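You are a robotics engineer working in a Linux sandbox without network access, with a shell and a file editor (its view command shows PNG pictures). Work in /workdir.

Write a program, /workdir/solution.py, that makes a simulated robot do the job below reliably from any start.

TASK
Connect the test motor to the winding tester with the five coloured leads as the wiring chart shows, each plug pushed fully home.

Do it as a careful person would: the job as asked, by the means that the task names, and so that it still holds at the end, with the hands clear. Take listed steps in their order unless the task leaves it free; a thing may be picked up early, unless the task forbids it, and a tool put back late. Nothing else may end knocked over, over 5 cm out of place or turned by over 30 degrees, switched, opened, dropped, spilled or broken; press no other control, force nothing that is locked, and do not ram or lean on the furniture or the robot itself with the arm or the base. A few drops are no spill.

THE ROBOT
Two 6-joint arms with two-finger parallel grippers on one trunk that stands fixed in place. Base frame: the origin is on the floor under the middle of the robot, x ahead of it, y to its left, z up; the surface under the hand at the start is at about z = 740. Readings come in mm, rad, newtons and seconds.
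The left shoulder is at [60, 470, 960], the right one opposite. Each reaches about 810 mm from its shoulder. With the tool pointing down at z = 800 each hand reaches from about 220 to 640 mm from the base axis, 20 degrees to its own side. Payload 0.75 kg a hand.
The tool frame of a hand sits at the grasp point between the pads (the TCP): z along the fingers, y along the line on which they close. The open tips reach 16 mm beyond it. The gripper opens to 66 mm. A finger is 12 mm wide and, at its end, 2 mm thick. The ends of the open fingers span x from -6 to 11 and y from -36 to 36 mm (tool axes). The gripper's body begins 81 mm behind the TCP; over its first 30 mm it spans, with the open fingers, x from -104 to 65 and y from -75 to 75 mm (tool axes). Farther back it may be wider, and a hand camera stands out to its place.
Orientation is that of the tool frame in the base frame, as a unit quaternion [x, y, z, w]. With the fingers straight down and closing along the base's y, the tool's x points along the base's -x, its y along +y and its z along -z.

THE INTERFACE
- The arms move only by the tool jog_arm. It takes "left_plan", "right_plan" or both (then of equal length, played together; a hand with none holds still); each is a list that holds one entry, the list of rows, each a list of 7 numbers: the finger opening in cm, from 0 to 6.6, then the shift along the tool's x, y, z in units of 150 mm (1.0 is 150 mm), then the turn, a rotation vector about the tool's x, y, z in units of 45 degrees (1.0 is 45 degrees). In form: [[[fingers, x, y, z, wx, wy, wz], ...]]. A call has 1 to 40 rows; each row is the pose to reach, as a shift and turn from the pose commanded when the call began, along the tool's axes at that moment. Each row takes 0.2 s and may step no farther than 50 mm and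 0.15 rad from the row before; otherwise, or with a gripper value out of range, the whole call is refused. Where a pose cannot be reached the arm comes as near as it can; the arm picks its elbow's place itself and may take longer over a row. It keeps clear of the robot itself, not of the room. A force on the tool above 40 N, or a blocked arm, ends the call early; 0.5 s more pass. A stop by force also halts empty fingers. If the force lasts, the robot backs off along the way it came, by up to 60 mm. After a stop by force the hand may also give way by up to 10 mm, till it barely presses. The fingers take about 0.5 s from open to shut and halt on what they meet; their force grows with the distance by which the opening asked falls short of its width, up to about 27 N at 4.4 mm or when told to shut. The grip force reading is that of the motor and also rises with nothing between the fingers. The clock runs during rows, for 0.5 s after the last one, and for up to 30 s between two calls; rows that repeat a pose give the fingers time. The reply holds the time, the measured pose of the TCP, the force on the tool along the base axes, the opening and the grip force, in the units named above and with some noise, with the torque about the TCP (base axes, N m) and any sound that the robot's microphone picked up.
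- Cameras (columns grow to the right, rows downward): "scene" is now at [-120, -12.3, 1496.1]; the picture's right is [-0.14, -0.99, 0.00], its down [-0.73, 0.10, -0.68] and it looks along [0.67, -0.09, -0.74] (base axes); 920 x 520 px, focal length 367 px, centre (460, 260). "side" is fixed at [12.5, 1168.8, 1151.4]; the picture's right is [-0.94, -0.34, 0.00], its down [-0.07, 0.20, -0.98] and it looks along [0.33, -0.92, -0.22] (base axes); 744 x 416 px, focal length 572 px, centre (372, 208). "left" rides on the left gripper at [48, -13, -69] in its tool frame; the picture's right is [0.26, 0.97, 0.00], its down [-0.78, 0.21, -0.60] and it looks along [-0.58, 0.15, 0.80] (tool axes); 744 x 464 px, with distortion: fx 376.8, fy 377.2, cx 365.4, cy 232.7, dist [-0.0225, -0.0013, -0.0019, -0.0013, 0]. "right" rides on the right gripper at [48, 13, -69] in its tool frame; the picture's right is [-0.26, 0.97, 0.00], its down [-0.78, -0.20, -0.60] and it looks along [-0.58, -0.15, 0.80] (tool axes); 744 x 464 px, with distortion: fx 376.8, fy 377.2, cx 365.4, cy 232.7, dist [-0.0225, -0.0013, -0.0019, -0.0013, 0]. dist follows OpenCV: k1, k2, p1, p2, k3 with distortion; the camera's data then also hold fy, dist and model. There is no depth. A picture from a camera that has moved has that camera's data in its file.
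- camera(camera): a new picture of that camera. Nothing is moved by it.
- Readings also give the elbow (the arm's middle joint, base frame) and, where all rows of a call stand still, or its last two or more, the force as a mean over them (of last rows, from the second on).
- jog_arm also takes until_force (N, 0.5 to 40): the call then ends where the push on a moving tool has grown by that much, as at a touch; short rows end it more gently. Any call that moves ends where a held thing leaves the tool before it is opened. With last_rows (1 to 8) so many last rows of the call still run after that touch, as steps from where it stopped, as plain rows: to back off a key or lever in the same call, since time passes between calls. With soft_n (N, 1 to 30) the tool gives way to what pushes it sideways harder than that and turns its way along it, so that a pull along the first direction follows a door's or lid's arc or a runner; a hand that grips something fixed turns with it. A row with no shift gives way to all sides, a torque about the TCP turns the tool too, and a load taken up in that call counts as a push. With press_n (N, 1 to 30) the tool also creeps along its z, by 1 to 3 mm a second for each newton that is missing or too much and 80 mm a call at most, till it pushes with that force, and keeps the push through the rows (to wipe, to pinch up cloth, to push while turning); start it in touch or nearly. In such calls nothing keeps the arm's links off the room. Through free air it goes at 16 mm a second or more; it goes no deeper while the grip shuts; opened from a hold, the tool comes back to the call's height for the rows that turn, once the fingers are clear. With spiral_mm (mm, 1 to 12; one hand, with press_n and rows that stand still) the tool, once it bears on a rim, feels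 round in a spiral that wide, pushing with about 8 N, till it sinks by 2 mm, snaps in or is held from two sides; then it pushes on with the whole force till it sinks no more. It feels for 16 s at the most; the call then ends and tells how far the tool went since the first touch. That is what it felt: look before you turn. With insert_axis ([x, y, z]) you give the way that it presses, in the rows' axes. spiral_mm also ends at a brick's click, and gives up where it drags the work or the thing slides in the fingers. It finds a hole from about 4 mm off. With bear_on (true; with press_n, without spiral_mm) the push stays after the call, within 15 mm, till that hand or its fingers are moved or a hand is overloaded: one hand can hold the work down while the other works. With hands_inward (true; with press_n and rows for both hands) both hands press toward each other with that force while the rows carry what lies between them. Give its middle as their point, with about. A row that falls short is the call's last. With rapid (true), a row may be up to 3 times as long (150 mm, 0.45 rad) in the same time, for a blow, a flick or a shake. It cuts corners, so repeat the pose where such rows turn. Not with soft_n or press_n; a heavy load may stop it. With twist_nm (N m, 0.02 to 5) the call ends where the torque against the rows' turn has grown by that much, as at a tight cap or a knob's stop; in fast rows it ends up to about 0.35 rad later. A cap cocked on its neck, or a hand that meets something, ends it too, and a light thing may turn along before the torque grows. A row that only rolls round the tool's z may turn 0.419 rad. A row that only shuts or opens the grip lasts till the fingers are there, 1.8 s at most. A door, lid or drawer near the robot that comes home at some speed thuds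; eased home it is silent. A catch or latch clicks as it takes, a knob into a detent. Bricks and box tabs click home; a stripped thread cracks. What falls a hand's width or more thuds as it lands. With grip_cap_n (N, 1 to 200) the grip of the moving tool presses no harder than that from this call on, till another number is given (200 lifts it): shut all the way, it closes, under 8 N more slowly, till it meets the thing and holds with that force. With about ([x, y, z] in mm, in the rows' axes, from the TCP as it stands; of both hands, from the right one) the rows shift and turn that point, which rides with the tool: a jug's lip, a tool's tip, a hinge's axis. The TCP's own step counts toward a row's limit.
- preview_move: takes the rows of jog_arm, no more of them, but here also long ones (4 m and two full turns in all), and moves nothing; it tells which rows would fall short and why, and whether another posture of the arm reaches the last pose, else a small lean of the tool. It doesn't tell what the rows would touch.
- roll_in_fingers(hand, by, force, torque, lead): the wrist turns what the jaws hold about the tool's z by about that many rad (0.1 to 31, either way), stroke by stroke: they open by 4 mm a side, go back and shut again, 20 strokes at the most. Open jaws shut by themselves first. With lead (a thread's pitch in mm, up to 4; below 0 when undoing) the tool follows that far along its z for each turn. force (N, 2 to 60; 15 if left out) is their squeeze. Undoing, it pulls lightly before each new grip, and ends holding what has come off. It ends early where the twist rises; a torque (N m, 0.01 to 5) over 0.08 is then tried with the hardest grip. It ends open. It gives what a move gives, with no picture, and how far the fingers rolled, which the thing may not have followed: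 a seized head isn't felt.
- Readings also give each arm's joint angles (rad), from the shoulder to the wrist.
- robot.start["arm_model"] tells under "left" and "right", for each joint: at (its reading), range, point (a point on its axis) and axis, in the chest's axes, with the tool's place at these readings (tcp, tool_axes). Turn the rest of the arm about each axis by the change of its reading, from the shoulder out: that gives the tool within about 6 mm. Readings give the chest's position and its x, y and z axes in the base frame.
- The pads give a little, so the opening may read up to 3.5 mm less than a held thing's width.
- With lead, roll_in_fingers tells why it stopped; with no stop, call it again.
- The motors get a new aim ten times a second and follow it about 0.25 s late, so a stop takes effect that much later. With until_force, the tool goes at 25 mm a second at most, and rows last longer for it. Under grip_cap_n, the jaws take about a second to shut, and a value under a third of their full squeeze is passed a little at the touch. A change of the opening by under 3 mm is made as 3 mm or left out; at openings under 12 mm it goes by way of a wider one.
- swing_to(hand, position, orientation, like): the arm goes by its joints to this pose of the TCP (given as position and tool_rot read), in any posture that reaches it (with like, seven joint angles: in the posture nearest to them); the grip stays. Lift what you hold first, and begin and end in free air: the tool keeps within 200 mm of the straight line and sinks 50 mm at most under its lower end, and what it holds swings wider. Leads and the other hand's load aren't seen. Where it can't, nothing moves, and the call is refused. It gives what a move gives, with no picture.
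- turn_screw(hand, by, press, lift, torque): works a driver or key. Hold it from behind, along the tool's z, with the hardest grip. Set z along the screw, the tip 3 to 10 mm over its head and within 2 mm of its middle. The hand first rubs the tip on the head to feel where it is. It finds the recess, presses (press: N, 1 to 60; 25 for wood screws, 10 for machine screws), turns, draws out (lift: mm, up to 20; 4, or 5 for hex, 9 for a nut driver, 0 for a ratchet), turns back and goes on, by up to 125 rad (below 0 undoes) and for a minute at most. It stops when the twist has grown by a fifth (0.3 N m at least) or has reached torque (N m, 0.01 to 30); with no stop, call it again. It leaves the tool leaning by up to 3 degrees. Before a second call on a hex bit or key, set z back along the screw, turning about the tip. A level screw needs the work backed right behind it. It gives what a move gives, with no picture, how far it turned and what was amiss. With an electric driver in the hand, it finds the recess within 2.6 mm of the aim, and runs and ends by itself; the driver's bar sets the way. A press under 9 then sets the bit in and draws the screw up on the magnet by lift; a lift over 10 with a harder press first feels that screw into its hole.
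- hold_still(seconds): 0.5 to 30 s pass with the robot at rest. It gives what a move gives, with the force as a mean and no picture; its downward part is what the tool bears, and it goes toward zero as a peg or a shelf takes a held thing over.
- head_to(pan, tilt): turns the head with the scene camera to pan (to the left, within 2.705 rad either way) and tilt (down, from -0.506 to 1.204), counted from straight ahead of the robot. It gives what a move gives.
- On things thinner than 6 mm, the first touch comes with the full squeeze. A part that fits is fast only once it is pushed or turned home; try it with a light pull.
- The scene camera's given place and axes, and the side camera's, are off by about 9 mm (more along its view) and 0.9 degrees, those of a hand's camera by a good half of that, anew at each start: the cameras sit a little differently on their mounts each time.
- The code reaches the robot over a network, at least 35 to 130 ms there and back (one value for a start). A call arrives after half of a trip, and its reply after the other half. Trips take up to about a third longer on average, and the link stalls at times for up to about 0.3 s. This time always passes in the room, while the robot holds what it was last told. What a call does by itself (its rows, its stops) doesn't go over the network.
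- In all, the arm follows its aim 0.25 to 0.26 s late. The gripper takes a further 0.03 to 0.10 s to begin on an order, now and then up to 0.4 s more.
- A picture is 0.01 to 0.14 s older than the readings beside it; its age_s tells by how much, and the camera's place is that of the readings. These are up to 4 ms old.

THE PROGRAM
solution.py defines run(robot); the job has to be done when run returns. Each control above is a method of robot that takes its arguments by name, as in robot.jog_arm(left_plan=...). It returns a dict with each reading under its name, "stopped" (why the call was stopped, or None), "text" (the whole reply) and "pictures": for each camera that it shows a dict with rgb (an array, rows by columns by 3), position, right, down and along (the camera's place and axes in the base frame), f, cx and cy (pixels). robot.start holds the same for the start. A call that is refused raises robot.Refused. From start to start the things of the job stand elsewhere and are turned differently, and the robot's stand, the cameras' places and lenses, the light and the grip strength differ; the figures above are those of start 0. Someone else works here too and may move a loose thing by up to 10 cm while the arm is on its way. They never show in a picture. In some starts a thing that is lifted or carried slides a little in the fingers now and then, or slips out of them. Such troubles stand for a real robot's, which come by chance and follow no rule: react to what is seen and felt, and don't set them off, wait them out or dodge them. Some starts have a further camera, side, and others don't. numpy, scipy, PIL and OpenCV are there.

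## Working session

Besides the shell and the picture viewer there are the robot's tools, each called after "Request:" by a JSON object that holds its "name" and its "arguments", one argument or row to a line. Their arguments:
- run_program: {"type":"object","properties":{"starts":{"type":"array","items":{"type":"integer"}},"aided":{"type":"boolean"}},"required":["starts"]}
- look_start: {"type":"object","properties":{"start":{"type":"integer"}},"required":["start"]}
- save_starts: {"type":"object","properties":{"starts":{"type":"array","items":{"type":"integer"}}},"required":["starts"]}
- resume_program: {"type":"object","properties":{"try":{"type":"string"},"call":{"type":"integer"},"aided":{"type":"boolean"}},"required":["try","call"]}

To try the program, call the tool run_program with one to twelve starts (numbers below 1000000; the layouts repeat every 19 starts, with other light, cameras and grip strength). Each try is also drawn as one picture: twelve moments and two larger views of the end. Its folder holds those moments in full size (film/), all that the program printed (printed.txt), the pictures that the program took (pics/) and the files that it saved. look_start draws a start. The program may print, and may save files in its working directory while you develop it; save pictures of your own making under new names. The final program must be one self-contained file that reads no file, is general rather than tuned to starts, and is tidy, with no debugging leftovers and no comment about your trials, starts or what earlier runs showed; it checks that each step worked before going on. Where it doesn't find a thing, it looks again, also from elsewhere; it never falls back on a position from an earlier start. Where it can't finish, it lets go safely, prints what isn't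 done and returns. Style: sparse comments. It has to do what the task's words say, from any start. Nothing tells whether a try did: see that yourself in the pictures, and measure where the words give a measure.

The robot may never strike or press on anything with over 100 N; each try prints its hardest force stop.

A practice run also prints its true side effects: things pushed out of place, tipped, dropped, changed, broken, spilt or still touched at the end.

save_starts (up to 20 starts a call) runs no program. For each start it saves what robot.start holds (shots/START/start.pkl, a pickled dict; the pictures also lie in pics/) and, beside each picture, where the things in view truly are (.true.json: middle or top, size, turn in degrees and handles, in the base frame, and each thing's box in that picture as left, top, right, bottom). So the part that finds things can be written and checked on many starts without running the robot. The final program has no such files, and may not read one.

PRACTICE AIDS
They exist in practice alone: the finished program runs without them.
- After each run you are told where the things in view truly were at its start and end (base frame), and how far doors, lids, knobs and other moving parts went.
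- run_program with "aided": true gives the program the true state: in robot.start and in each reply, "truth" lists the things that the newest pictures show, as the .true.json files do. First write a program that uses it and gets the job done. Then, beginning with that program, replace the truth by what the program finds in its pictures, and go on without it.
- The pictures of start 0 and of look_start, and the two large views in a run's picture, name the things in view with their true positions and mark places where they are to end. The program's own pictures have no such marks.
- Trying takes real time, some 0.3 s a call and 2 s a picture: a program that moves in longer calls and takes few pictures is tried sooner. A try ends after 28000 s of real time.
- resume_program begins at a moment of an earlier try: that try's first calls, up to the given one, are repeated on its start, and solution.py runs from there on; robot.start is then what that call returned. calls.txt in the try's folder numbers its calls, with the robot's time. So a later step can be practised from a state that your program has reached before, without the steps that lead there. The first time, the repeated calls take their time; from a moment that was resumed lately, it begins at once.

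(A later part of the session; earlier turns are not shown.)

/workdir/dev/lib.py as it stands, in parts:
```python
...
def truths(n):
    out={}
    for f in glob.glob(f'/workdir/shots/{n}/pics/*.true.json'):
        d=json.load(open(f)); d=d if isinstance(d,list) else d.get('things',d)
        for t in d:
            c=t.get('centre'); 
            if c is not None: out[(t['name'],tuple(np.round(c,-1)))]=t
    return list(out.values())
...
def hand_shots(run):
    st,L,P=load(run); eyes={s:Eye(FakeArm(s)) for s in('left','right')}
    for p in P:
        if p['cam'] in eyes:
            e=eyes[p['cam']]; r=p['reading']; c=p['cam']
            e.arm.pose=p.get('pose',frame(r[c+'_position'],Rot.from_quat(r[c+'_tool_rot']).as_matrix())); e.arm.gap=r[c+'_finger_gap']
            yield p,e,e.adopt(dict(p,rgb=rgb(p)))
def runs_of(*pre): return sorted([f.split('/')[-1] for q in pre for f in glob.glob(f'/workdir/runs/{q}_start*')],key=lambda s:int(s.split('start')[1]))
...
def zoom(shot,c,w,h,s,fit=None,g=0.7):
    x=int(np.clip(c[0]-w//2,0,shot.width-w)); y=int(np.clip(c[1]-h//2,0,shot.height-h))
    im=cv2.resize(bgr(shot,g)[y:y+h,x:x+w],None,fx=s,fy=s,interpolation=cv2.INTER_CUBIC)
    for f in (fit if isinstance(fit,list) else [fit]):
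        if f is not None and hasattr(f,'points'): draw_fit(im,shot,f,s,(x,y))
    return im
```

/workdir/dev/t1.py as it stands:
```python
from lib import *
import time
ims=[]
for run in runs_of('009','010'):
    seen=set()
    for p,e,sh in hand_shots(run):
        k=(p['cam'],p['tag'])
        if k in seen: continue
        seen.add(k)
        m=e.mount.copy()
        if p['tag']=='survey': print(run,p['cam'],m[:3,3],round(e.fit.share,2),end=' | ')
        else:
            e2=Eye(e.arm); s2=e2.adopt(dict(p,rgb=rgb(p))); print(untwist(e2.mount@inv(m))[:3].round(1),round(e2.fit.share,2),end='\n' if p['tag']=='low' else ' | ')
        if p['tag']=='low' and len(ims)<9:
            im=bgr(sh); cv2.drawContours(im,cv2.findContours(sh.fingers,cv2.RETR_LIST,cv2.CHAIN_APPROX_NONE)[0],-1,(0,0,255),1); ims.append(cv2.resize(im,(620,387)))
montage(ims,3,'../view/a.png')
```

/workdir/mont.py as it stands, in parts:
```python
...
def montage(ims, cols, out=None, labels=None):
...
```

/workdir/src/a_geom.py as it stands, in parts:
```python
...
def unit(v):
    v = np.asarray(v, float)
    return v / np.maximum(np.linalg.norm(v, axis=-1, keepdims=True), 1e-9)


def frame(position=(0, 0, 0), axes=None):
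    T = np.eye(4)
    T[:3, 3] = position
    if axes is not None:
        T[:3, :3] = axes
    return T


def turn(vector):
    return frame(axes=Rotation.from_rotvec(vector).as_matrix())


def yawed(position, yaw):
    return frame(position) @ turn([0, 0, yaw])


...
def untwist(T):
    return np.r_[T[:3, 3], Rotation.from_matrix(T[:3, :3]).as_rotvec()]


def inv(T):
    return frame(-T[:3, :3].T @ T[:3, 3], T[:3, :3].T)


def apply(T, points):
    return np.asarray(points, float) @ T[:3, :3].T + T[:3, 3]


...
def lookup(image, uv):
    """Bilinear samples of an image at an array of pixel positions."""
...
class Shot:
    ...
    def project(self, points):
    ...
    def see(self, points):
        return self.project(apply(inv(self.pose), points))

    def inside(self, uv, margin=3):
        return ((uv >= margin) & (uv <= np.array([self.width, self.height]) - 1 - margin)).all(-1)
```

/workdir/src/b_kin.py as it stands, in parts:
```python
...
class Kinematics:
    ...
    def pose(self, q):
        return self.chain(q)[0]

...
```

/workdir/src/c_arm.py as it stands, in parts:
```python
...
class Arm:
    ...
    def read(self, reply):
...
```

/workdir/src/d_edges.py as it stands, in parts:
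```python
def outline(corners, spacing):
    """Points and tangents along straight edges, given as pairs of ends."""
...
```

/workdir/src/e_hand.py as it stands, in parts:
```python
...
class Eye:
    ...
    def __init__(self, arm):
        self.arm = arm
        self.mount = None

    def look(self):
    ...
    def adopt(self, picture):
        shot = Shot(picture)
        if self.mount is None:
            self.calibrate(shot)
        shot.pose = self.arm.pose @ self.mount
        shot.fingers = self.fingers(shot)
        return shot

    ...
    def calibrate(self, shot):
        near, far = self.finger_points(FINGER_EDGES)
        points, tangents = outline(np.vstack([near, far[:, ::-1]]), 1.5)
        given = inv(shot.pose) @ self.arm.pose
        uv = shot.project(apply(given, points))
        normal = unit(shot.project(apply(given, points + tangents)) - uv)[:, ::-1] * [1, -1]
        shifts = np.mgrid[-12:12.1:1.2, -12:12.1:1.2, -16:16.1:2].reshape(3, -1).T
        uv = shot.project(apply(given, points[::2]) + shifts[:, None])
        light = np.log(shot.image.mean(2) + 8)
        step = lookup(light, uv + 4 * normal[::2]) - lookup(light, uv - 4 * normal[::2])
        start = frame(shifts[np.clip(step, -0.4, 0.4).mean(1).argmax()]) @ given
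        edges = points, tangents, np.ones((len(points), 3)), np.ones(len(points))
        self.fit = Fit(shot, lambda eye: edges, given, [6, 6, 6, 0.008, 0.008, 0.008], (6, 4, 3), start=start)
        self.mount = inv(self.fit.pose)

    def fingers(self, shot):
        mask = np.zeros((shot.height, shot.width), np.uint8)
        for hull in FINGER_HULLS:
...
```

View /workdir/view/a.png

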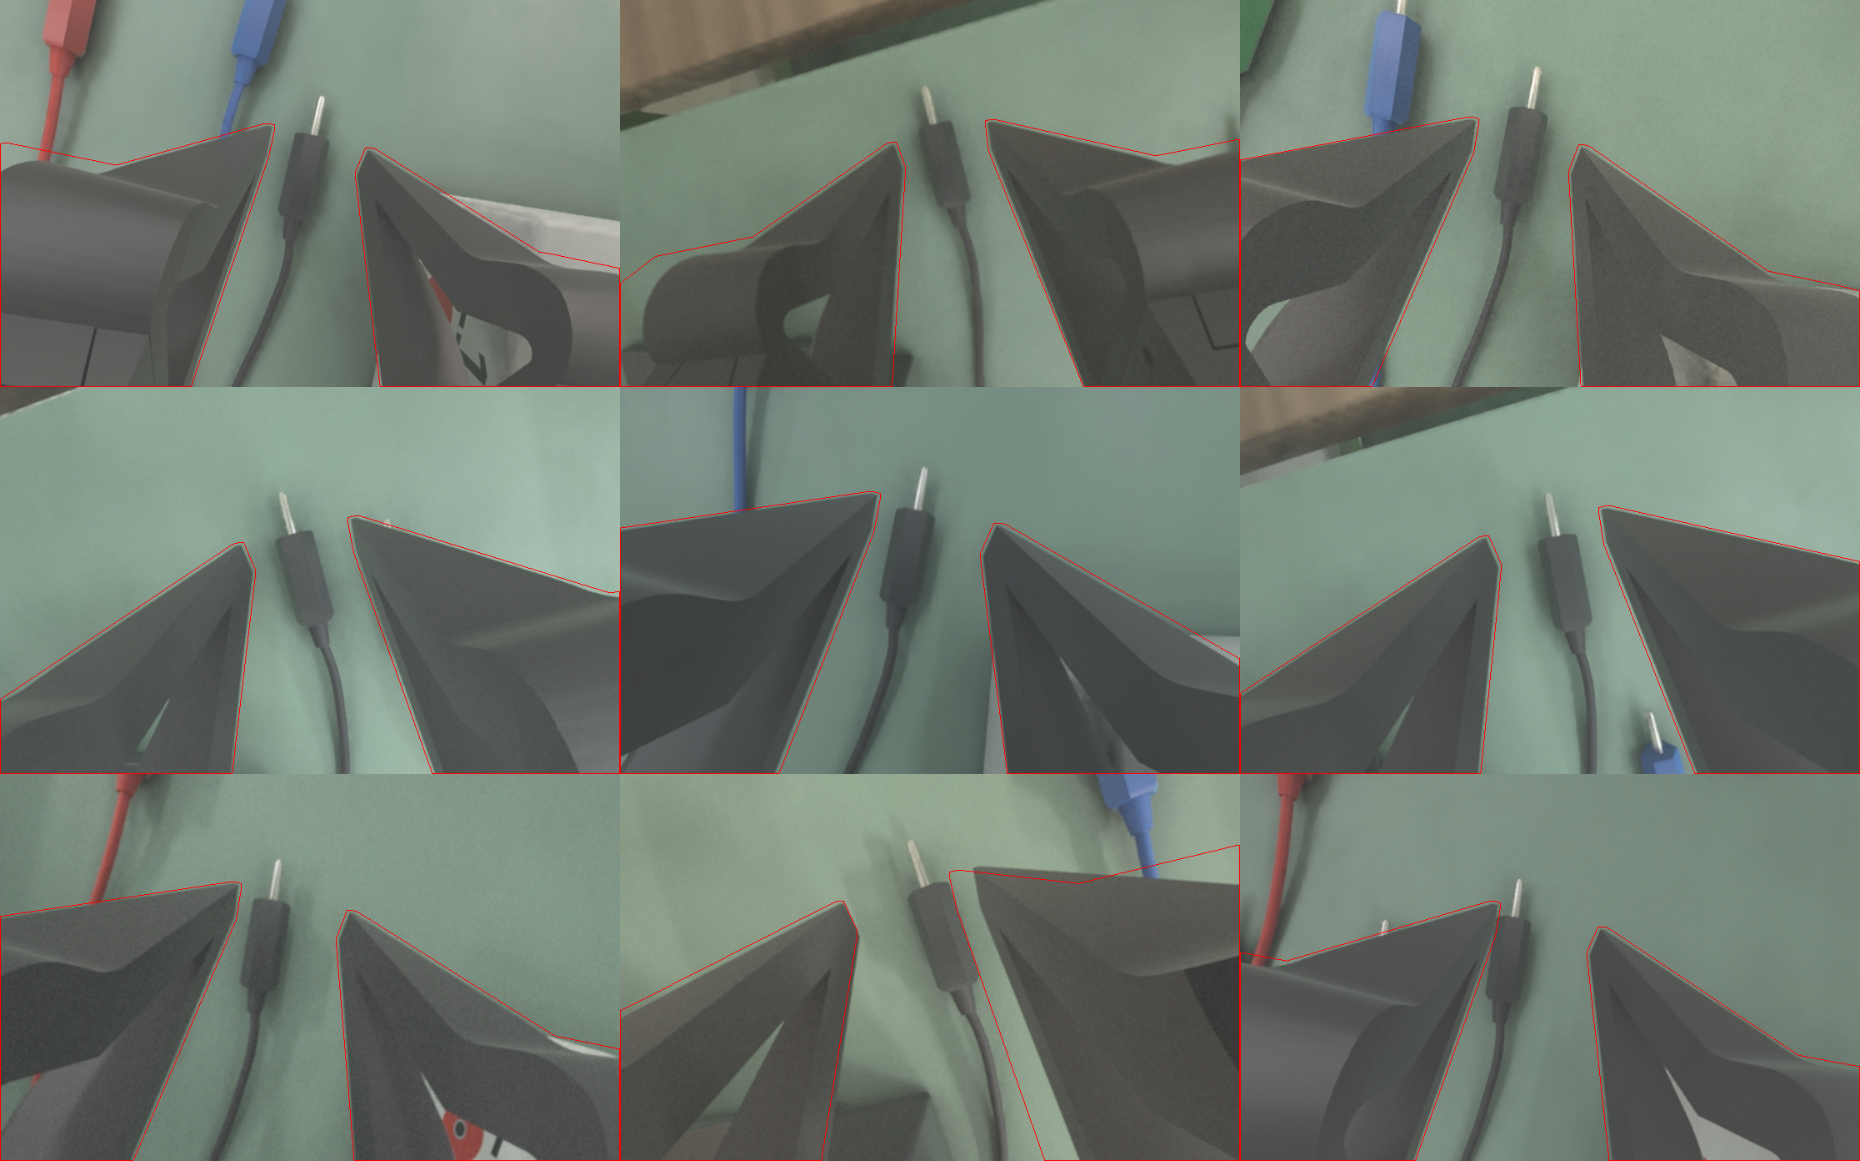

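```bash
cd /workdir && python3 - <<'EOF'
import re
s=open('src/e_hand.py').read()
old=s[s.index("        shifts = np.mgrid"):s.index("        edges = points")]
new='''        light = np.log(shot.image.mean(2) + 8)
        start = given
        for size in (2.0, 0.6):
            shifts = np.mgrid[-9:10, -9:10, -9:10].reshape(3, -1).T * [size, size, 1.5 * size]
            uv = shot.project(apply(start, points[::2]) + shifts[:, None])
            across = (1 + 4 * size) * normal[::2]
            step = lookup(light, uv + across) - lookup(light, uv - across)
            start = frame(shifts[np.clip(step, -0.4, 0.4).mean(1).argmax()]) @ start
'''
s=s.replace(old,new)
s=s.replace('''        self.fit = Fit(shot, lambda eye: edges, given, [6, 6, 6, 0.008, 0.008, 0.008], (6, 4, 3), start=start)
        self.mount = inv(self.fit.pose)
''','''        fit = Fit(shot, lambda eye: edges, given, [8, 8, 8, 0.008, 0.008, 0.008], (6, 4, 3), start=start)
        if fit.share >= self.share:
            self.mount, self.share = inv(fit.pose), fit.share
''')
s=s.replace("        self.mount = None\n","        self.mount, self.share = None, 0.0\n").replace("if self.mount is None:","if self.share < 0.97 and self.arm.gap > 24:")
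open('src/e_hand.py','w').write(s)
EOF
cd dev && sed -i 's/e.fit.share/e.share/; s/e2.fit.share/e2.share/' t1.py && python3 t1.py | cut -c1-110 | sed -n '5,10p' && python3 -c "
from lib import *
print([t for t in truths(0) if 'red' in t['name']][:2])
ims=[]
for run in ('009_start0','010_start2'):
  for p,e,sh in hand_shots(run):
    if p['tag']=='low' and p['cam']=='left': ims.append(zoom(sh,(372,195),120,220,4))
montage(ims,4,'../view/a.png')
"
```

```text
010_start2 left [ 37.14 -11.55 -59.67] 0.9 | [0. 0. 0.] 1.0 | [-0.1  0.   0.3] 0.99
010_start2 right [ 41.8   10.41 -60.48] 0.89 | [ 0.  0. -0.] 1.0 | [-0.1 -0.   0.3] 1.0
010_start3 left [ 41.57  -7.06 -65.88] 0.79 | [-0.  0. -0.] 0.96 | [ 0. -0. -0.] 1.0
010_start3 right [ 32.03  11.86 -55.15] 0.89 | [-0. -0.  0.] 0.93 | [ 0.   0.  -0.1] 1.0
009_start4 left [ 47.44 -13.32 -68.79] 1.0 | [ 0.  0. -0.] 1.0 | [-0.2  0.1  0.4] 1.0
009_start4 right [ 43.29  12.24 -58.78] 0.94 | [ 0. -0. -0.] 0.85 | [-0.1 -0.   0.3] 1.0
[{'name': 'red test lead', 'centre': [371.0, -21.0, 743.0], 'corners': [[370.0, 269.0, 747.0], [373.0, -311.0, 747.0], [373.0, -311.0, 747.0], [370.0, 269.0, 747.0]], 'top_z': 747.0, 'box': [-25, 18, 493, 137]}, {'name': 'red plug', 'centre': [370.0, 300.0, 747.0], 'size': [16.0, 14.0, 65.0], 'yaw': 0.0, 'tilt': 90, 'foot_top_z': [740.0, 754.0], 'box': [490, 129, 553, 152]}]
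```

View /workdir/view/a.png

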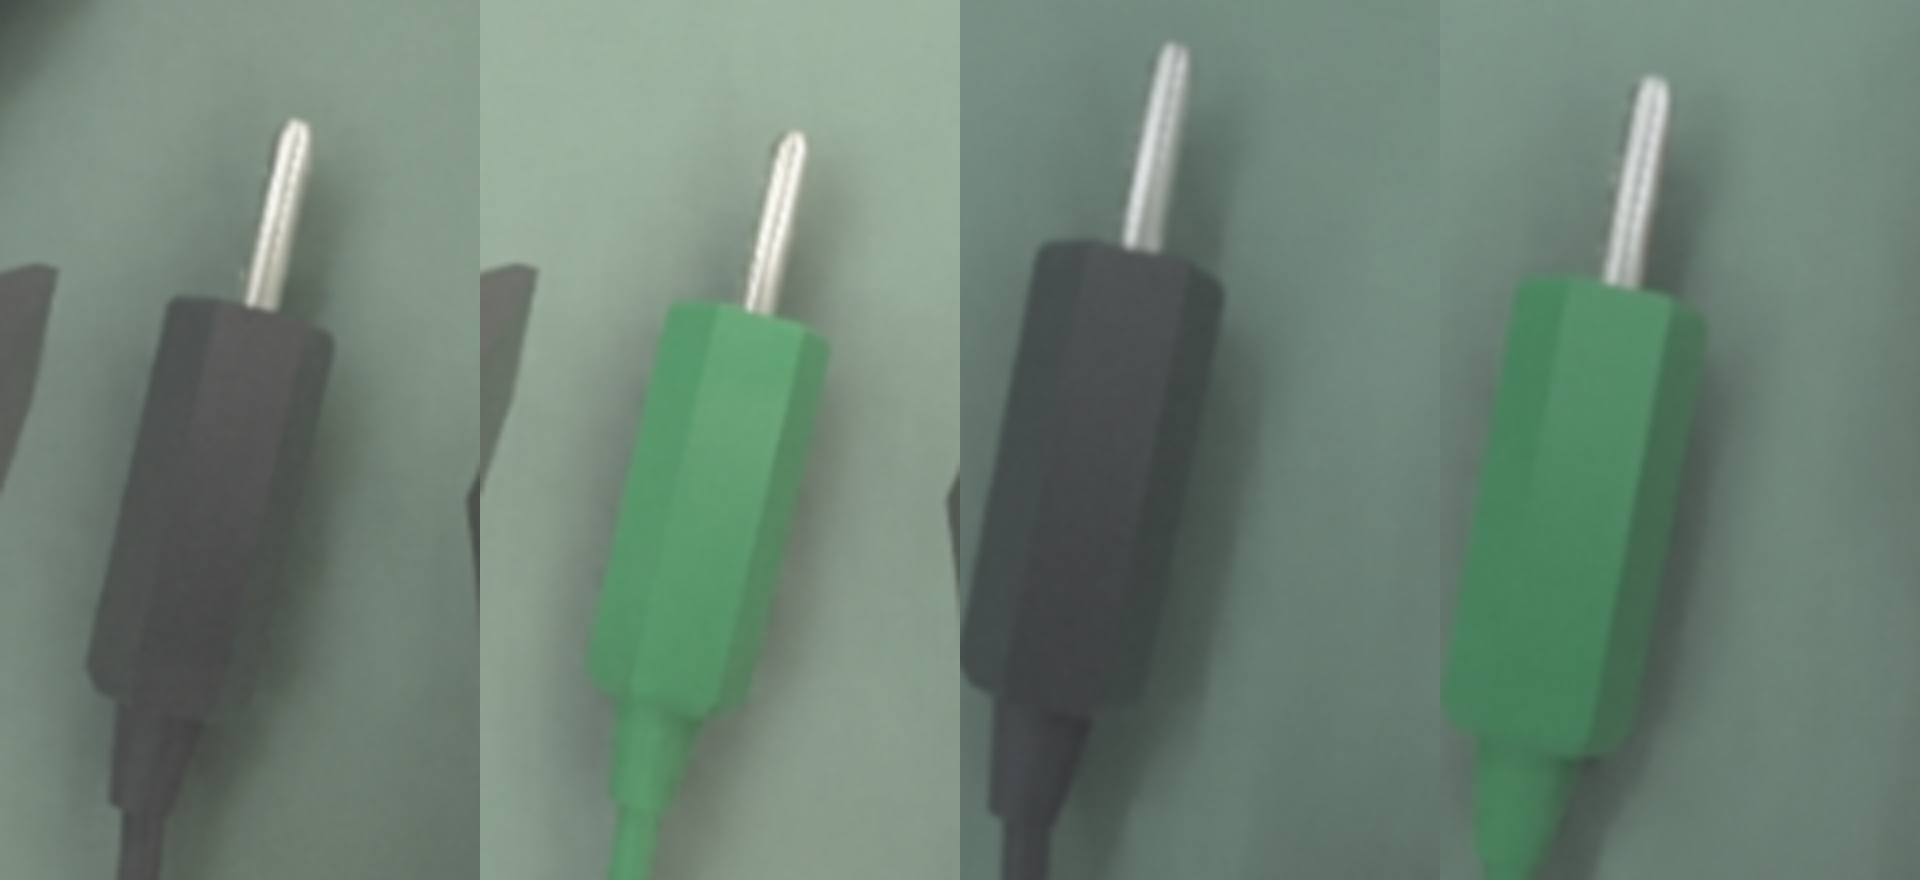

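```bash
cd /workdir && cat > src/f_plug.py <<'EOF'
# A plug's frame lies in the front face of its six-sided body, x along the pin.
PIN, BODY, RELIEF, RADIUS = 18.0, 36.0, 11.0, 8.0
TABLE, LYING = 740.0, 746.9
# Each colour against the bench's green: log red/green and log blue/green.
TINTS = {"red": (1.3, 0.1), "yellow": (0.45, -1.1), "blue": (-0.2, 0.8), "green": (-0.6, -0.4), "black": None}
STEPS = {"red": (-0.8, 0.45, 0.35), "yellow": (-0.5, -0.2, 0.8), "blue": (0.45, 0.45, -0.75),
         "green": (0.7, -0.6, 0.4), "black": (0.2, 0.9, 0.35)}


def colour_maps(shot):
    """How much each pixel looks like each lead's colour, from 0 to 1."""
    if not hasattr(shot, "maps"):
        logs = np.log(shot.image + 5)
        tint = logs[..., ::2] - logs[..., 1:2]
        bench = (tint[..., 0] < -0.07) & (tint[..., 0] > -0.45) & (np.abs(tint[..., 1] + 0.12) < 0.2) & (shot.fingers == 0)
        bench &= logs[..., 1] > np.log(60)
        tint -= np.median(tint[bench], axis=0) if bench.sum() > 2000 else np.array([-0.2, -0.12], np.float32)
        small = cv2.resize(logs[..., 1], None, fx=0.125, fy=0.125, interpolation=cv2.INTER_AREA)
        level = np.median(logs[..., 1][bench]) if bench.sum() > 2000 else np.log(125)
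        around = np.minimum(cv2.morphologyEx(small, cv2.MORPH_CLOSE, np.ones((11, 11))), level + 0.2)
        shade = cv2.resize(around, (shot.width, shot.height)) - logs[..., 1]
        shot.maps = {}
        for name, way in TINTS.items():
            if way is None:
                grey = np.clip(1.6 - np.linalg.norm(tint - [0.2, 0.14], axis=2) / 0.15, 0, 1)
                value = np.clip((shade - 0.35) / 0.3, 0, 1) * grey
            else:
                along, across = np.moveaxis(tint @ (np.array([way, (way[1], -way[0])]).T / np.dot(way, way)), 2, 0)
                value = np.clip((along - 1.2 * np.abs(across) - 0.2) / 0.25, 0, 1)
            shot.maps[name] = (value * (shot.fingers == 0)).astype(np.float32)
    return shot.maps


def patch(us, vs):
    return np.array([(u, v, 0.0) for u in us for v in vs])


SHAPE = [(patch(np.linspace(-33, -3, 7), (-5.5, -2, 2, 5.5)), 0.8), (patch((-39, -42, -45), (0,)), 0.1),
         (patch((-49, -53), (0,)), 0.1), (patch(np.linspace(-33, -3, 7), (-11, 11)), -0.6),
         (patch((3, 6), (-6, -3, 3, 6)), -0.3), (patch((-41, -46), (-8, 8)), -0.3)]


def spot_plug(shot, colour, centre, reach):
    """The best match to a plug lying on the bench within reach of a place: score and pose."""
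    seen = colour_maps(shot)[colour]
    grid = np.mgrid[-reach:reach:1.5, -reach:reach:1.5].transpose(1, 2, 0) + centre[:2]
    uv = shot.see(np.dstack([grid, np.full(grid.shape[:2], LYING + 2)]))
    ground = lookup(seen, uv) * shot.inside(uv, 0)
    thick = cv2.blur(ground, (7, 7))
    places = np.argwhere((thick > 0.6) & (thick >= cv2.dilate(thick, np.ones((3, 3))) - 0.15))
    if len(places) == 0:
        return 0.0, None
    places = places[np.argsort(-cv2.blur(ground, (13, 13))[tuple(places.T)], kind="stable")]
    places = places[::1 + len(places) // 1500]
    points = np.vstack([p for p, _ in SHAPE]) + [BODY / 2, 0, 0]
    weights = np.concatenate([np.full(len(p), w / len(p)) for p, w in SHAPE])
    best = 0.0, None
    for yaw in np.radians(np.arange(-180, 180, 6)):
        score = lookup(ground, (places[:, None] + apply(turn([0, 0, yaw]), points)[:, :2] / 1.5)[..., ::-1]) @ weights
        if score.max() > best[0]:
            best = float(score.max()), yawed([*grid[tuple(places[score.argmax()])], LYING], yaw) @ frame([BODY / 2, 0, 0])
    return best


def plug_edges(colour):
    """The edge model of a plug of that colour."""
    angles = np.radians(np.arange(0, 360, 60))
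    corners = RADIUS * np.c_[np.zeros(6), np.cos(angles), np.sin(angles)]
    faces = unit(corners + np.roll(corners, -1, 0))
    x = np.array([1.0, 0, 0])

    def model(eye):
        facing = faces @ eye > RADIUS * 0.87
        side = unit(np.cross(x, eye))
        parts = []

        def add(a, b, outward, want, weight, clear=0.0):
            points, tangents = outline([(a, b)], 1.3)
            tangents *= np.sign(np.cross(tangents, points - eye) @ outward)[:, None]
            keep = np.abs(points @ side) >= clear
            parts.append(np.c_[points, tangents, np.tile([*want, weight], (len(points), 1))][keep])

        for k in range(6):
            a, b = corners[k], corners[(k + 1) % 6]
            if facing[k] != facing[k - 1]:
                add(a - 1.5 * x, a - (BODY - 1.5) * x, a, STEPS[colour], 1.0)
            elif facing[k] and abs(a @ side) < 6:
                add(a - 1.5 * x, a - (BODY - 1.5) * x, side, (0, 0, 0), 0.7)
            for end, way, clear in ((0.0, 1, 2.8), (-BODY, -1, 5.5)):
                if facing[k] != (way * (eye[0] - end) > 0):
                    add(0.9 * a + 0.1 * b + end * x, 0.1 * a + 0.9 * b + end * x, way * x, STEPS[colour], 2.0, clear)
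        for s in (side, -side):
            add(2 * s + 2 * x, 2 * s + (PIN - 4) * x, s, (0, 0, 0), 0.15)
            add(4.3 * s - (BODY + 3) * x, 3.3 * s - (BODY + RELIEF - 1) * x, s, STEPS[colour], 0.4)
        add(PIN * x - 0.7 * side, PIN * x + 0.7 * side, x, (0, 0, 0), 1.5)
        rows = np.vstack(parts)
        return rows[:, :3], rows[:, 3:6], rows[:, 6:9], rows[:, 9]

    return model
EOF
cat > dev/t2.py <<'EOF'
from lib import *
import time
def tp(t,s):
    h=np.radians(t['yaw'])+s*np.pi/2; return yawed(t['centre'],h)@frame([32.5-PIN,0,0])
for run in runs_of('009','010'):
    n=int(run.split('start')[1]); T=[t for t in truths(n) if 'plug' in t['name']]
    for p,e,sh in hand_shots(run):
        if p['tag']!='survey': continue
        s=e.arm.sign; out=''; t0=time.time()
        for c in TINTS:
            t=[t for t in T if t['name'].startswith(c) and s*t['centre'][1]>0][0]
            sc,X=spot_plug(sh,c,np.array([380,s*330.]),260)
            if X is None: out+=f' {c[:3]} none          '; continue
            d=untwist(inv(tp(t,s))@X); bad=np.hypot(d[0],d[1])>45 or abs(d[5])>0.3
            out+=f" {c[:3]} {sc:.2f}{'!!' if bad else '  '}{d[0]:4.0f}{d[1]:4.0f}{np.degrees(d[5]):4.0f}"
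        print(n,p['cam'][0],out,round(time.time()-t0,1))
EOF
cd dev && python3 t2.py
```

```text
0 l  red 1.00    -3 -14   0 yel 0.99    -2 -16  -2 blu 1.00     1 -12   2 gre 1.00    -2 -13   0 bla 0.94    -3 -14   4 0.2
0 l  red 1.00     3 -12   0 yel 0.98     5 -16  -2 blu 0.98     4 -12   2 gre 1.00     2 -13   0 bla 0.88     2 -12   4 0.2
0 r  red 1.00     5  -6   0 yel 0.98    10  -3   4 blu 1.00     4  -6   2 gre 1.00     6  -7   0 bla 0.87     1  -4   4 0.2
0 r  red 1.00     6 -10   0 yel 0.81     7  -6   4 blu 1.00     5 -10   2 gre 0.97     8 -12   0 bla 0.83     1 -10   4 0.2
1 l  red 1.00     2  19   0 yel 0.79    -2  13  -6 blu 0.99     5  19   2 gre 1.00     1  20   3 bla 0.91     5  21   4 0.2
1 l  red 1.00    -5  18   0 yel 1.00    -6  18   0 blu 0.99    -1  20   2 gre 1.00    -6  19   3 bla 0.91     1  20   4 0.2
1 r  red 1.00    -5   4   2 yel 1.00    -5  10   0 blu 0.99    -8   8   2 gre 1.00    -6   8   2 bla 0.90   -10   7   4 0.2
1 r  red 1.00    -1  -1   2 yel 0.97    -0   6   0 blu 0.99    -6   3   2 gre 1.00    -1   3   2 bla 0.92    -7   5   4 0.2
2 l  red 0.99   -19  -1   3 yel 0.90   -16  -8   0 blu 0.98   -15  -1  -1 gre 0.95   -18  -3   4 bla 0.96   -13  -2   3 0.2
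2 l  red 1.00   -13  -6   3 yel 0.99   -12 -12   0 blu 1.00   -12  -8  -1 gre 0.96   -13  -6   4 bla 0.96   -11  -8   3 0.2
2 r  red 1.00   -15  25  -3 yel 0.97   -22  26   0 blu 1.00   -15  25  -1 gre 1.00   -16  25  -2 bla 0.91   -14  20  -3 0.2
2 r  red 0.99    -7  30  -3 yel 0.93   -10  30   0 blu 0.99    -8  29  -1 gre 1.00    -8  29  -2 bla 0.89    -9  26  -3 0.2
3 l  red 1.00   -28   8   4 yel 0.90   -30   3  -4 blu 1.00   -22   8   0 gre 0.96   -25   3  -1 bla 0.89   -23  11   4 0.2
3 l  red 0.99   -24   2   4 yel 0.95   -25  -3  -4 blu 0.99   -22   0   0 gre 0.97   -23  -3  -1 bla 0.88   -21   4   4 0.2
3 r  red 1.00    -0 -16   4 yel 0.99     6 -12   2 blu 1.00    -9  -3   6 gre 1.00     6  -2   5 bla 0.90   -14 -10   4 0.3
3 r  red 0.99     7 -29   4 yel 0.93    14 -25   2 blu 0.99    -3 -17   6 gre 0.99    12 -17   5 bla 0.89    -7 -25   4 0.2
4 l  red 1.00   -34  13   1 yel 0.98   -34   8   0 blu 0.98   -28   9  -2 gre 0.98   -30  12   3 bla 0.89   -27  14   2 0.2
4 l  red 1.00   -30   4   1 yel 0.99   -35  -2   0 blu 0.99   -30   1   4 gre 0.97   -31   3   3 bla 0.90   -28   1   2 0.3
4 r  red 1.00    -4 -11   1 yel 0.99    -0  -8   0 blu 0.99    -5 -11  -2 gre 0.99    -5  -7   3 bla 0.89    -8 -11   2 0.3
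4 r  red 1.00    -6 -13   1 yel 1.00    -4  -9   0 blu 1.00    -6 -12  -2 gre 0.98    -5  -9   3 bla 0.89    -8 -11   2 0.2
5 l  red 1.00     4 -26  -1 yel 0.95     6 -24   0 blu 1.00     4 -28  -1 gre 0.99     5 -23   1 bla 0.90     1 -27  -2 0.2
5 l  red 1.00    12 -17  -1 yel 0.95    18 -17   0 blu 1.00    10 -17  -1 gre 0.98    17 -14   1 bla 0.88     8 -15  -2 0.2
5 r  red 1.00    10  10  -1 yel 0.97     5   8  -6 blu 1.00    10  10  -1 gre 0.99     6  10   1 bla 0.92    16   9  -2 0.2
5 r  red 1.00    11  12  -1 yel 0.97     8  11  -6 blu 1.00    12  12  -1 gre 0.99     8  11   1 bla 0.94    14  10  -2 0.2
6 l  red 0.99     7   8   5 yel 0.26!!-230-252 126 blu 0.99     5  11   3 gre 0.98     9   7   4 bla 0.90     9   7   2 0.2
6 l  red 0.99     3   9   5 yel 0.87     2   4   0 blu 0.99     4  10   3 gre 0.99     4   7   4 bla 0.89     6   7   2 0.2
6 r  red 0.99    -8 -29   3 yel 0.97    -7 -33  -3 blu 1.00   -12 -34  -1 gre 1.00   -11 -31  -3 bla 0.89   -12 -38  -3 0.2
6 r  red 0.98   -16 -24  -3 yel 0.99   -18 -27  -3 blu 0.99   -16 -26  -1 gre 1.00   -19 -23  -3 bla 0.88   -13 -31  -3 0.2
7 l  red 0.99     0  -0  -3 yel 0.40!! 209-110-180 blu 0.97    -3   3   2 gre none           bla 0.87    -4   1   1 0.2
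7 l  red 0.99     0  -0  -3 yel 0.98     4   1   0 blu 0.99     0   5   2 gre 1.00     3   2   1 bla 0.87    -1   3   1 0.2
7 r  red 1.00    -2  -3   3 yel 0.99    -2  -2   0 blu 1.00    -4  -3   2 gre none           bla 0.92    -6  -6   1 0.2
7 r  red 1.00    -1  -6   3 yel 0.99    -2  -5   0 blu 0.99    -3  -6   2 gre 0.96    -1  -4   3 bla 0.88    -4  -7   1 0.2
8 l  red 0.98    -4  18  -1 yel 0.96    -7  14  -4 blu 1.00     3  18  -1 gre none           bla 0.94     6  18   3 0.2
8 l  red 0.99    -7  20  -1 yel 0.98   -11  17   2 blu 1.00    -0  20  -1 gre 0.99    -1  19   2 bla 0.93     0  21   3 0.2
8 r  red 0.99    -5  10  -4 yel 0.98    -8   9  -4 blu 0.99     3   6  -7 gre 0.96    -3  14  -5 bla 0.88     1   8  -3 0.2
8 r  red 0.87    -3  15  -4 yel 0.98    -5  12  -4 blu 0.98     5  13  -1 gre 0.72     1  18  -5 bla 0.88     4  13  -3 0.2
9 l  red 1.00    -4   6   0 yel 0.84    -2   6  -3 blu 1.00    -5  10   0 gre 0.98    -3  10  -1 bla 0.92    -8  11  -1 0.2
9 l  red 1.00    -4  10   0 yel 0.99    -2  11  -3 blu 0.99    -4  15   0 gre 0.95    -3  13  -1 bla 0.90    -5  14  -1 0.2
9 r  red 1.00    -1  -5  -3 yel 0.99    -6  -7  -3 blu 0.99     1 -10   0 gre 1.00    -3 -10  -2 bla 0.91     1 -11  -1 0.2
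9 r  red 1.00    -1   2  -3 yel 0.99    -9  -2  -3 blu 0.98    -4  -6  -6 gre 1.00    -4  -4  -2 bla 0.91     1  -3  -1 0.2
10 l  red 0.96    10 -15   4 yel 0.92     8 -14   1 blu 0.99     3 -16  -2 gre 0.95    -1 -14   4 bla 0.91     1 -15   4 0.2
10 l  red 0.90     9 -12   4 yel 0.92    11 -10   1 blu 0.99     6 -14  -2 gre 0.98     4 -16  -2 bla 0.90     6 -12   4 0.2
10 r  red 1.00   -23   2   1 yel 0.66   -30   0  -7 blu 1.00   -24   3  -2 gre 0.99   -28   6   1 bla 0.85   -23  -3   0 0.2
10 r  red 0.98   -23  12   1 yel 0.97   -25   8  -1 blu 1.00   -23  10  -2 gre 0.99   -25  13   1 bla 0.91   -16   9   0 0.2
```

```bash
cd /workdir && cat > dev/t3.py <<'EOF'
from lib import *
import time
def tp(t,s):
    h=np.radians(t['yaw'])+s*np.pi/2; return yawed(t['centre'],h)@frame([32.5-PIN,0,0])
ims=[]; res={}; out=[]
for run in runs_of('009','010'):
    for p,e,sh in hand_shots(run):
        if p['tag'] not in('hover','low'): continue
        s=e.arm.sign; t=p['plug']; c=t['name'].split()[0]
        sc,X=spot_plug(sh,c,np.array(t['centre']),60)
        if X is None or sc<0.6: print(run,p['tag'],c,'miss',sc); continue
        f=Fit(sh,plug_edges(c),inv(sh.pose)@X,[5,5,10,0.1,0.1,0.1],(6,4,3,2.5),sh.fingers)
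        W=sh.pose@f.pose; d=untwist(inv(tp(t,s))@W)
        out.append((run,p['cam'],p['tag'],c,sc,f.share,d,np.sqrt(np.diag(f.spread)),p['q'],f.pose,e.mount,tp(t,s)))
        if p['tag']=='low':
            P=f.points; mm=f.miss*f.pose[2,3]/377; ok=np.abs(f.miss)<2.5
            for name,m in (('tip',P[:,0]>PIN-1),('pin',(P[:,0]>1)&(P[:,0]<PIN-1)),('front',np.abs(P[:,0])<0.1),('rear',np.abs(P[:,0]+BODY)<0.1),('side',(P[:,0]<-1)&(P[:,0]>-BODY+1)&(np.abs(P[:,1])>6)),('relief',P[:,0]<-BODY-1)):
                if (m&ok).any(): res.setdefault((name,c),[]).append(np.median(mm[m&ok]))
        if (p['tag']=='low' and len(ims)<10) or f.share<0.5: ims.append(zoom(sh,sh.project(apply(f.pose,[-15,0,0])),90,200,3,f)); 
for k,v in sorted(res.items()): print(k,np.round([np.mean(v),np.std(v)],2),len(v))
for o in out[:24]: print(o[0],o[1][0],o[2],o[3],'%.2f %.2f'%o[4:6],o[6][:3].round(1),np.degrees(o[6][3:]).round(1),o[7][:3].round(2),np.degrees(o[7][3:]).round(1))
print(np.percentile([o[5] for o in out],[0,5,25,50]))
pickle.dump(out,open('plugfits.pkl','wb'))
montage(ims[:14],7,'../view/a.png')
EOF
cd dev && python3 t3.py
```

```text
010_start6 low black miss 0.2807360948994756
('front', 'black') [-0.01  0.02] 21
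('front', 'green') [-0.03  0.03] 22
('pin', 'black') [-0.49  0.19] 21
('pin', 'green') [-0.38  0.18] 22
('rear', 'black') [-0.07  0.18] 21
('rear', 'green') [-0.16  0.18] 22
('relief', 'black') [-0.19  0.13] 21
('relief', 'green') [-0.21  0.08] 22
('side', 'black') [0.01 0.02] 21
('side', 'green') [0.05 0.16] 22
('tip', 'black') [-0.03  0.14] 21
('tip', 'green') [0.04 0.18] 22
009_start0 l hover blue 1.00 0.78 [-5.1 -6.1  1.3] [-2.2  0.5 -0.9] [0.23 0.15 1.08] [1.1 1.9 0.4]
009_start0 l hover black 0.87 0.61 [-5.6 -5.6  1.9] [-2.7  1.5 -0.2] [0.19 0.16 1.16] [1.3 1.9 0.4]
009_start0 l low black 0.78 0.67 [-5.8 -3.7  0. ] [-2.4  0.6 -0.4] [0.1  0.11 0.62] [0.9 1.3 0.3]
009_start0 l hover green 1.00 0.92 [-6.1 -6.3 -0.1] [-2.   2.5 -0.8] [0.25 0.15 1.21] [1.  2.  0.4]
009_start0 l low green 1.00 0.82 [-6.8 -4.  -1.5] [-1.7  0.8 -1.1] [0.11 0.12 0.64] [0.7 1.4 0.3]
009_start0 r hover black 0.88 0.66 [-1.6  0.4  2.2] [ 0.6 -2.1  2.5] [0.22 0.15 1.33] [1.6 2.3 0.4]
009_start0 r low black 0.87 0.73 [-2.   1.5 -0.4] [-1.4 -0.   2.5] [0.09 0.12 0.61] [1.5 1.3 0.3]
009_start0 r hover green 0.99 0.82 [-0.4  2.5  2.4] [-0.2 -0.1  2.4] [0.3  0.17 1.85] [1.3 2.8 0.4]
009_start0 r low green 1.00 0.80 [-1.2  3.2 -0.6] [-1.3  0.6  2.7] [0.12 0.13 0.82] [1.  1.9 0.3]
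010_start1 l hover black 0.88 0.71 [3.3 5.7 3.1] [ 2.1 -0.2  1.4] [0.18 0.13 1.04] [1.1 1.8 0.3]
010_start1 l low black 0.80 0.65 [7.7 2.5 1.6] [2.6 0.3 1.5] [0.17 0.14 0.99] [0.8 2.9 0.4]
010_start1 l hover green 1.00 0.63 [6.2 6.8 0.7] [3.  1.4 1.6] [0.32 0.18 1.34] [1.6 2.4 0.5]
010_start1 l low green 1.00 0.75 [6.6 2.9 2.1] [ 2.  -0.5  1.8] [0.11 0.11 0.55] [0.9 1.3 0.3]
010_start1 r hover blue 1.00 0.76 [-9.1  3.7 -0.1] [0.9 0.8 2.3] [0.16 0.13 0.85] [1.  1.8 0.3]
010_start1 r hover black 0.91 0.67 [-7.9  3.3 -0.9] [0.7 0.8 3. ] [0.19 0.15 1.16] [1.3 1.9 0.4]
010_start1 r low black 0.84 0.72 [-8.3  2.1 -2.1] [0.8 0.6 3.1] [0.07 0.12 0.57] [1.  1.1 0.3]
010_start1 r hover green 1.00 0.73 [-10.4   2.7  -1.9] [1.  4.  2.7] [0.28 0.16 1.4 ] [1.2 2.8 0.4]
010_start1 r low green 1.00 0.88 [-9.6  0.8 -2.7] [-0.3 -0.4  2.5] [0.08 0.11 0.73] [0.8 1.3 0.3]
010_start2 l hover red 1.00 0.81 [-9.5  0.8 -3.6] [-1.8  3.   1.6] [0.16 0.11 0.85] [0.8 1.6 0.3]
010_start2 l hover yellow 1.00 0.91 [-10.9   3.   -5.7] [-3.1  1.6  1.5] [0.15 0.12 0.79] [0.9 2.  0.3]
010_start2 l hover black 0.93 0.59 [-9.2 -0.1 -2.7] [-2.2  2.3  1. ] [0.21 0.13 0.96] [1.2 1.8 0.4]
010_start2 l low black 0.89 0.73 [-7.6  1.3 -4.5] [-1.6  2.1  1. ] [0.1  0.09 0.51] [0.8 1.1 0.2]
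010_start2 l hover green 1.00 0.62 [-10.4   1.4  -4.1] [-1.6  2.2  1.5] [0.31 0.14 1.44] [1.1 2.  0.4]
010_start2 l low green 0.98 0.66 [-7.7  3.7 -4. ] [-1.5  1.8  1.6] [0.11 0.09 0.61] [0.8 1.2 0.2]
[0.33 0.56 0.67 0.73]
```

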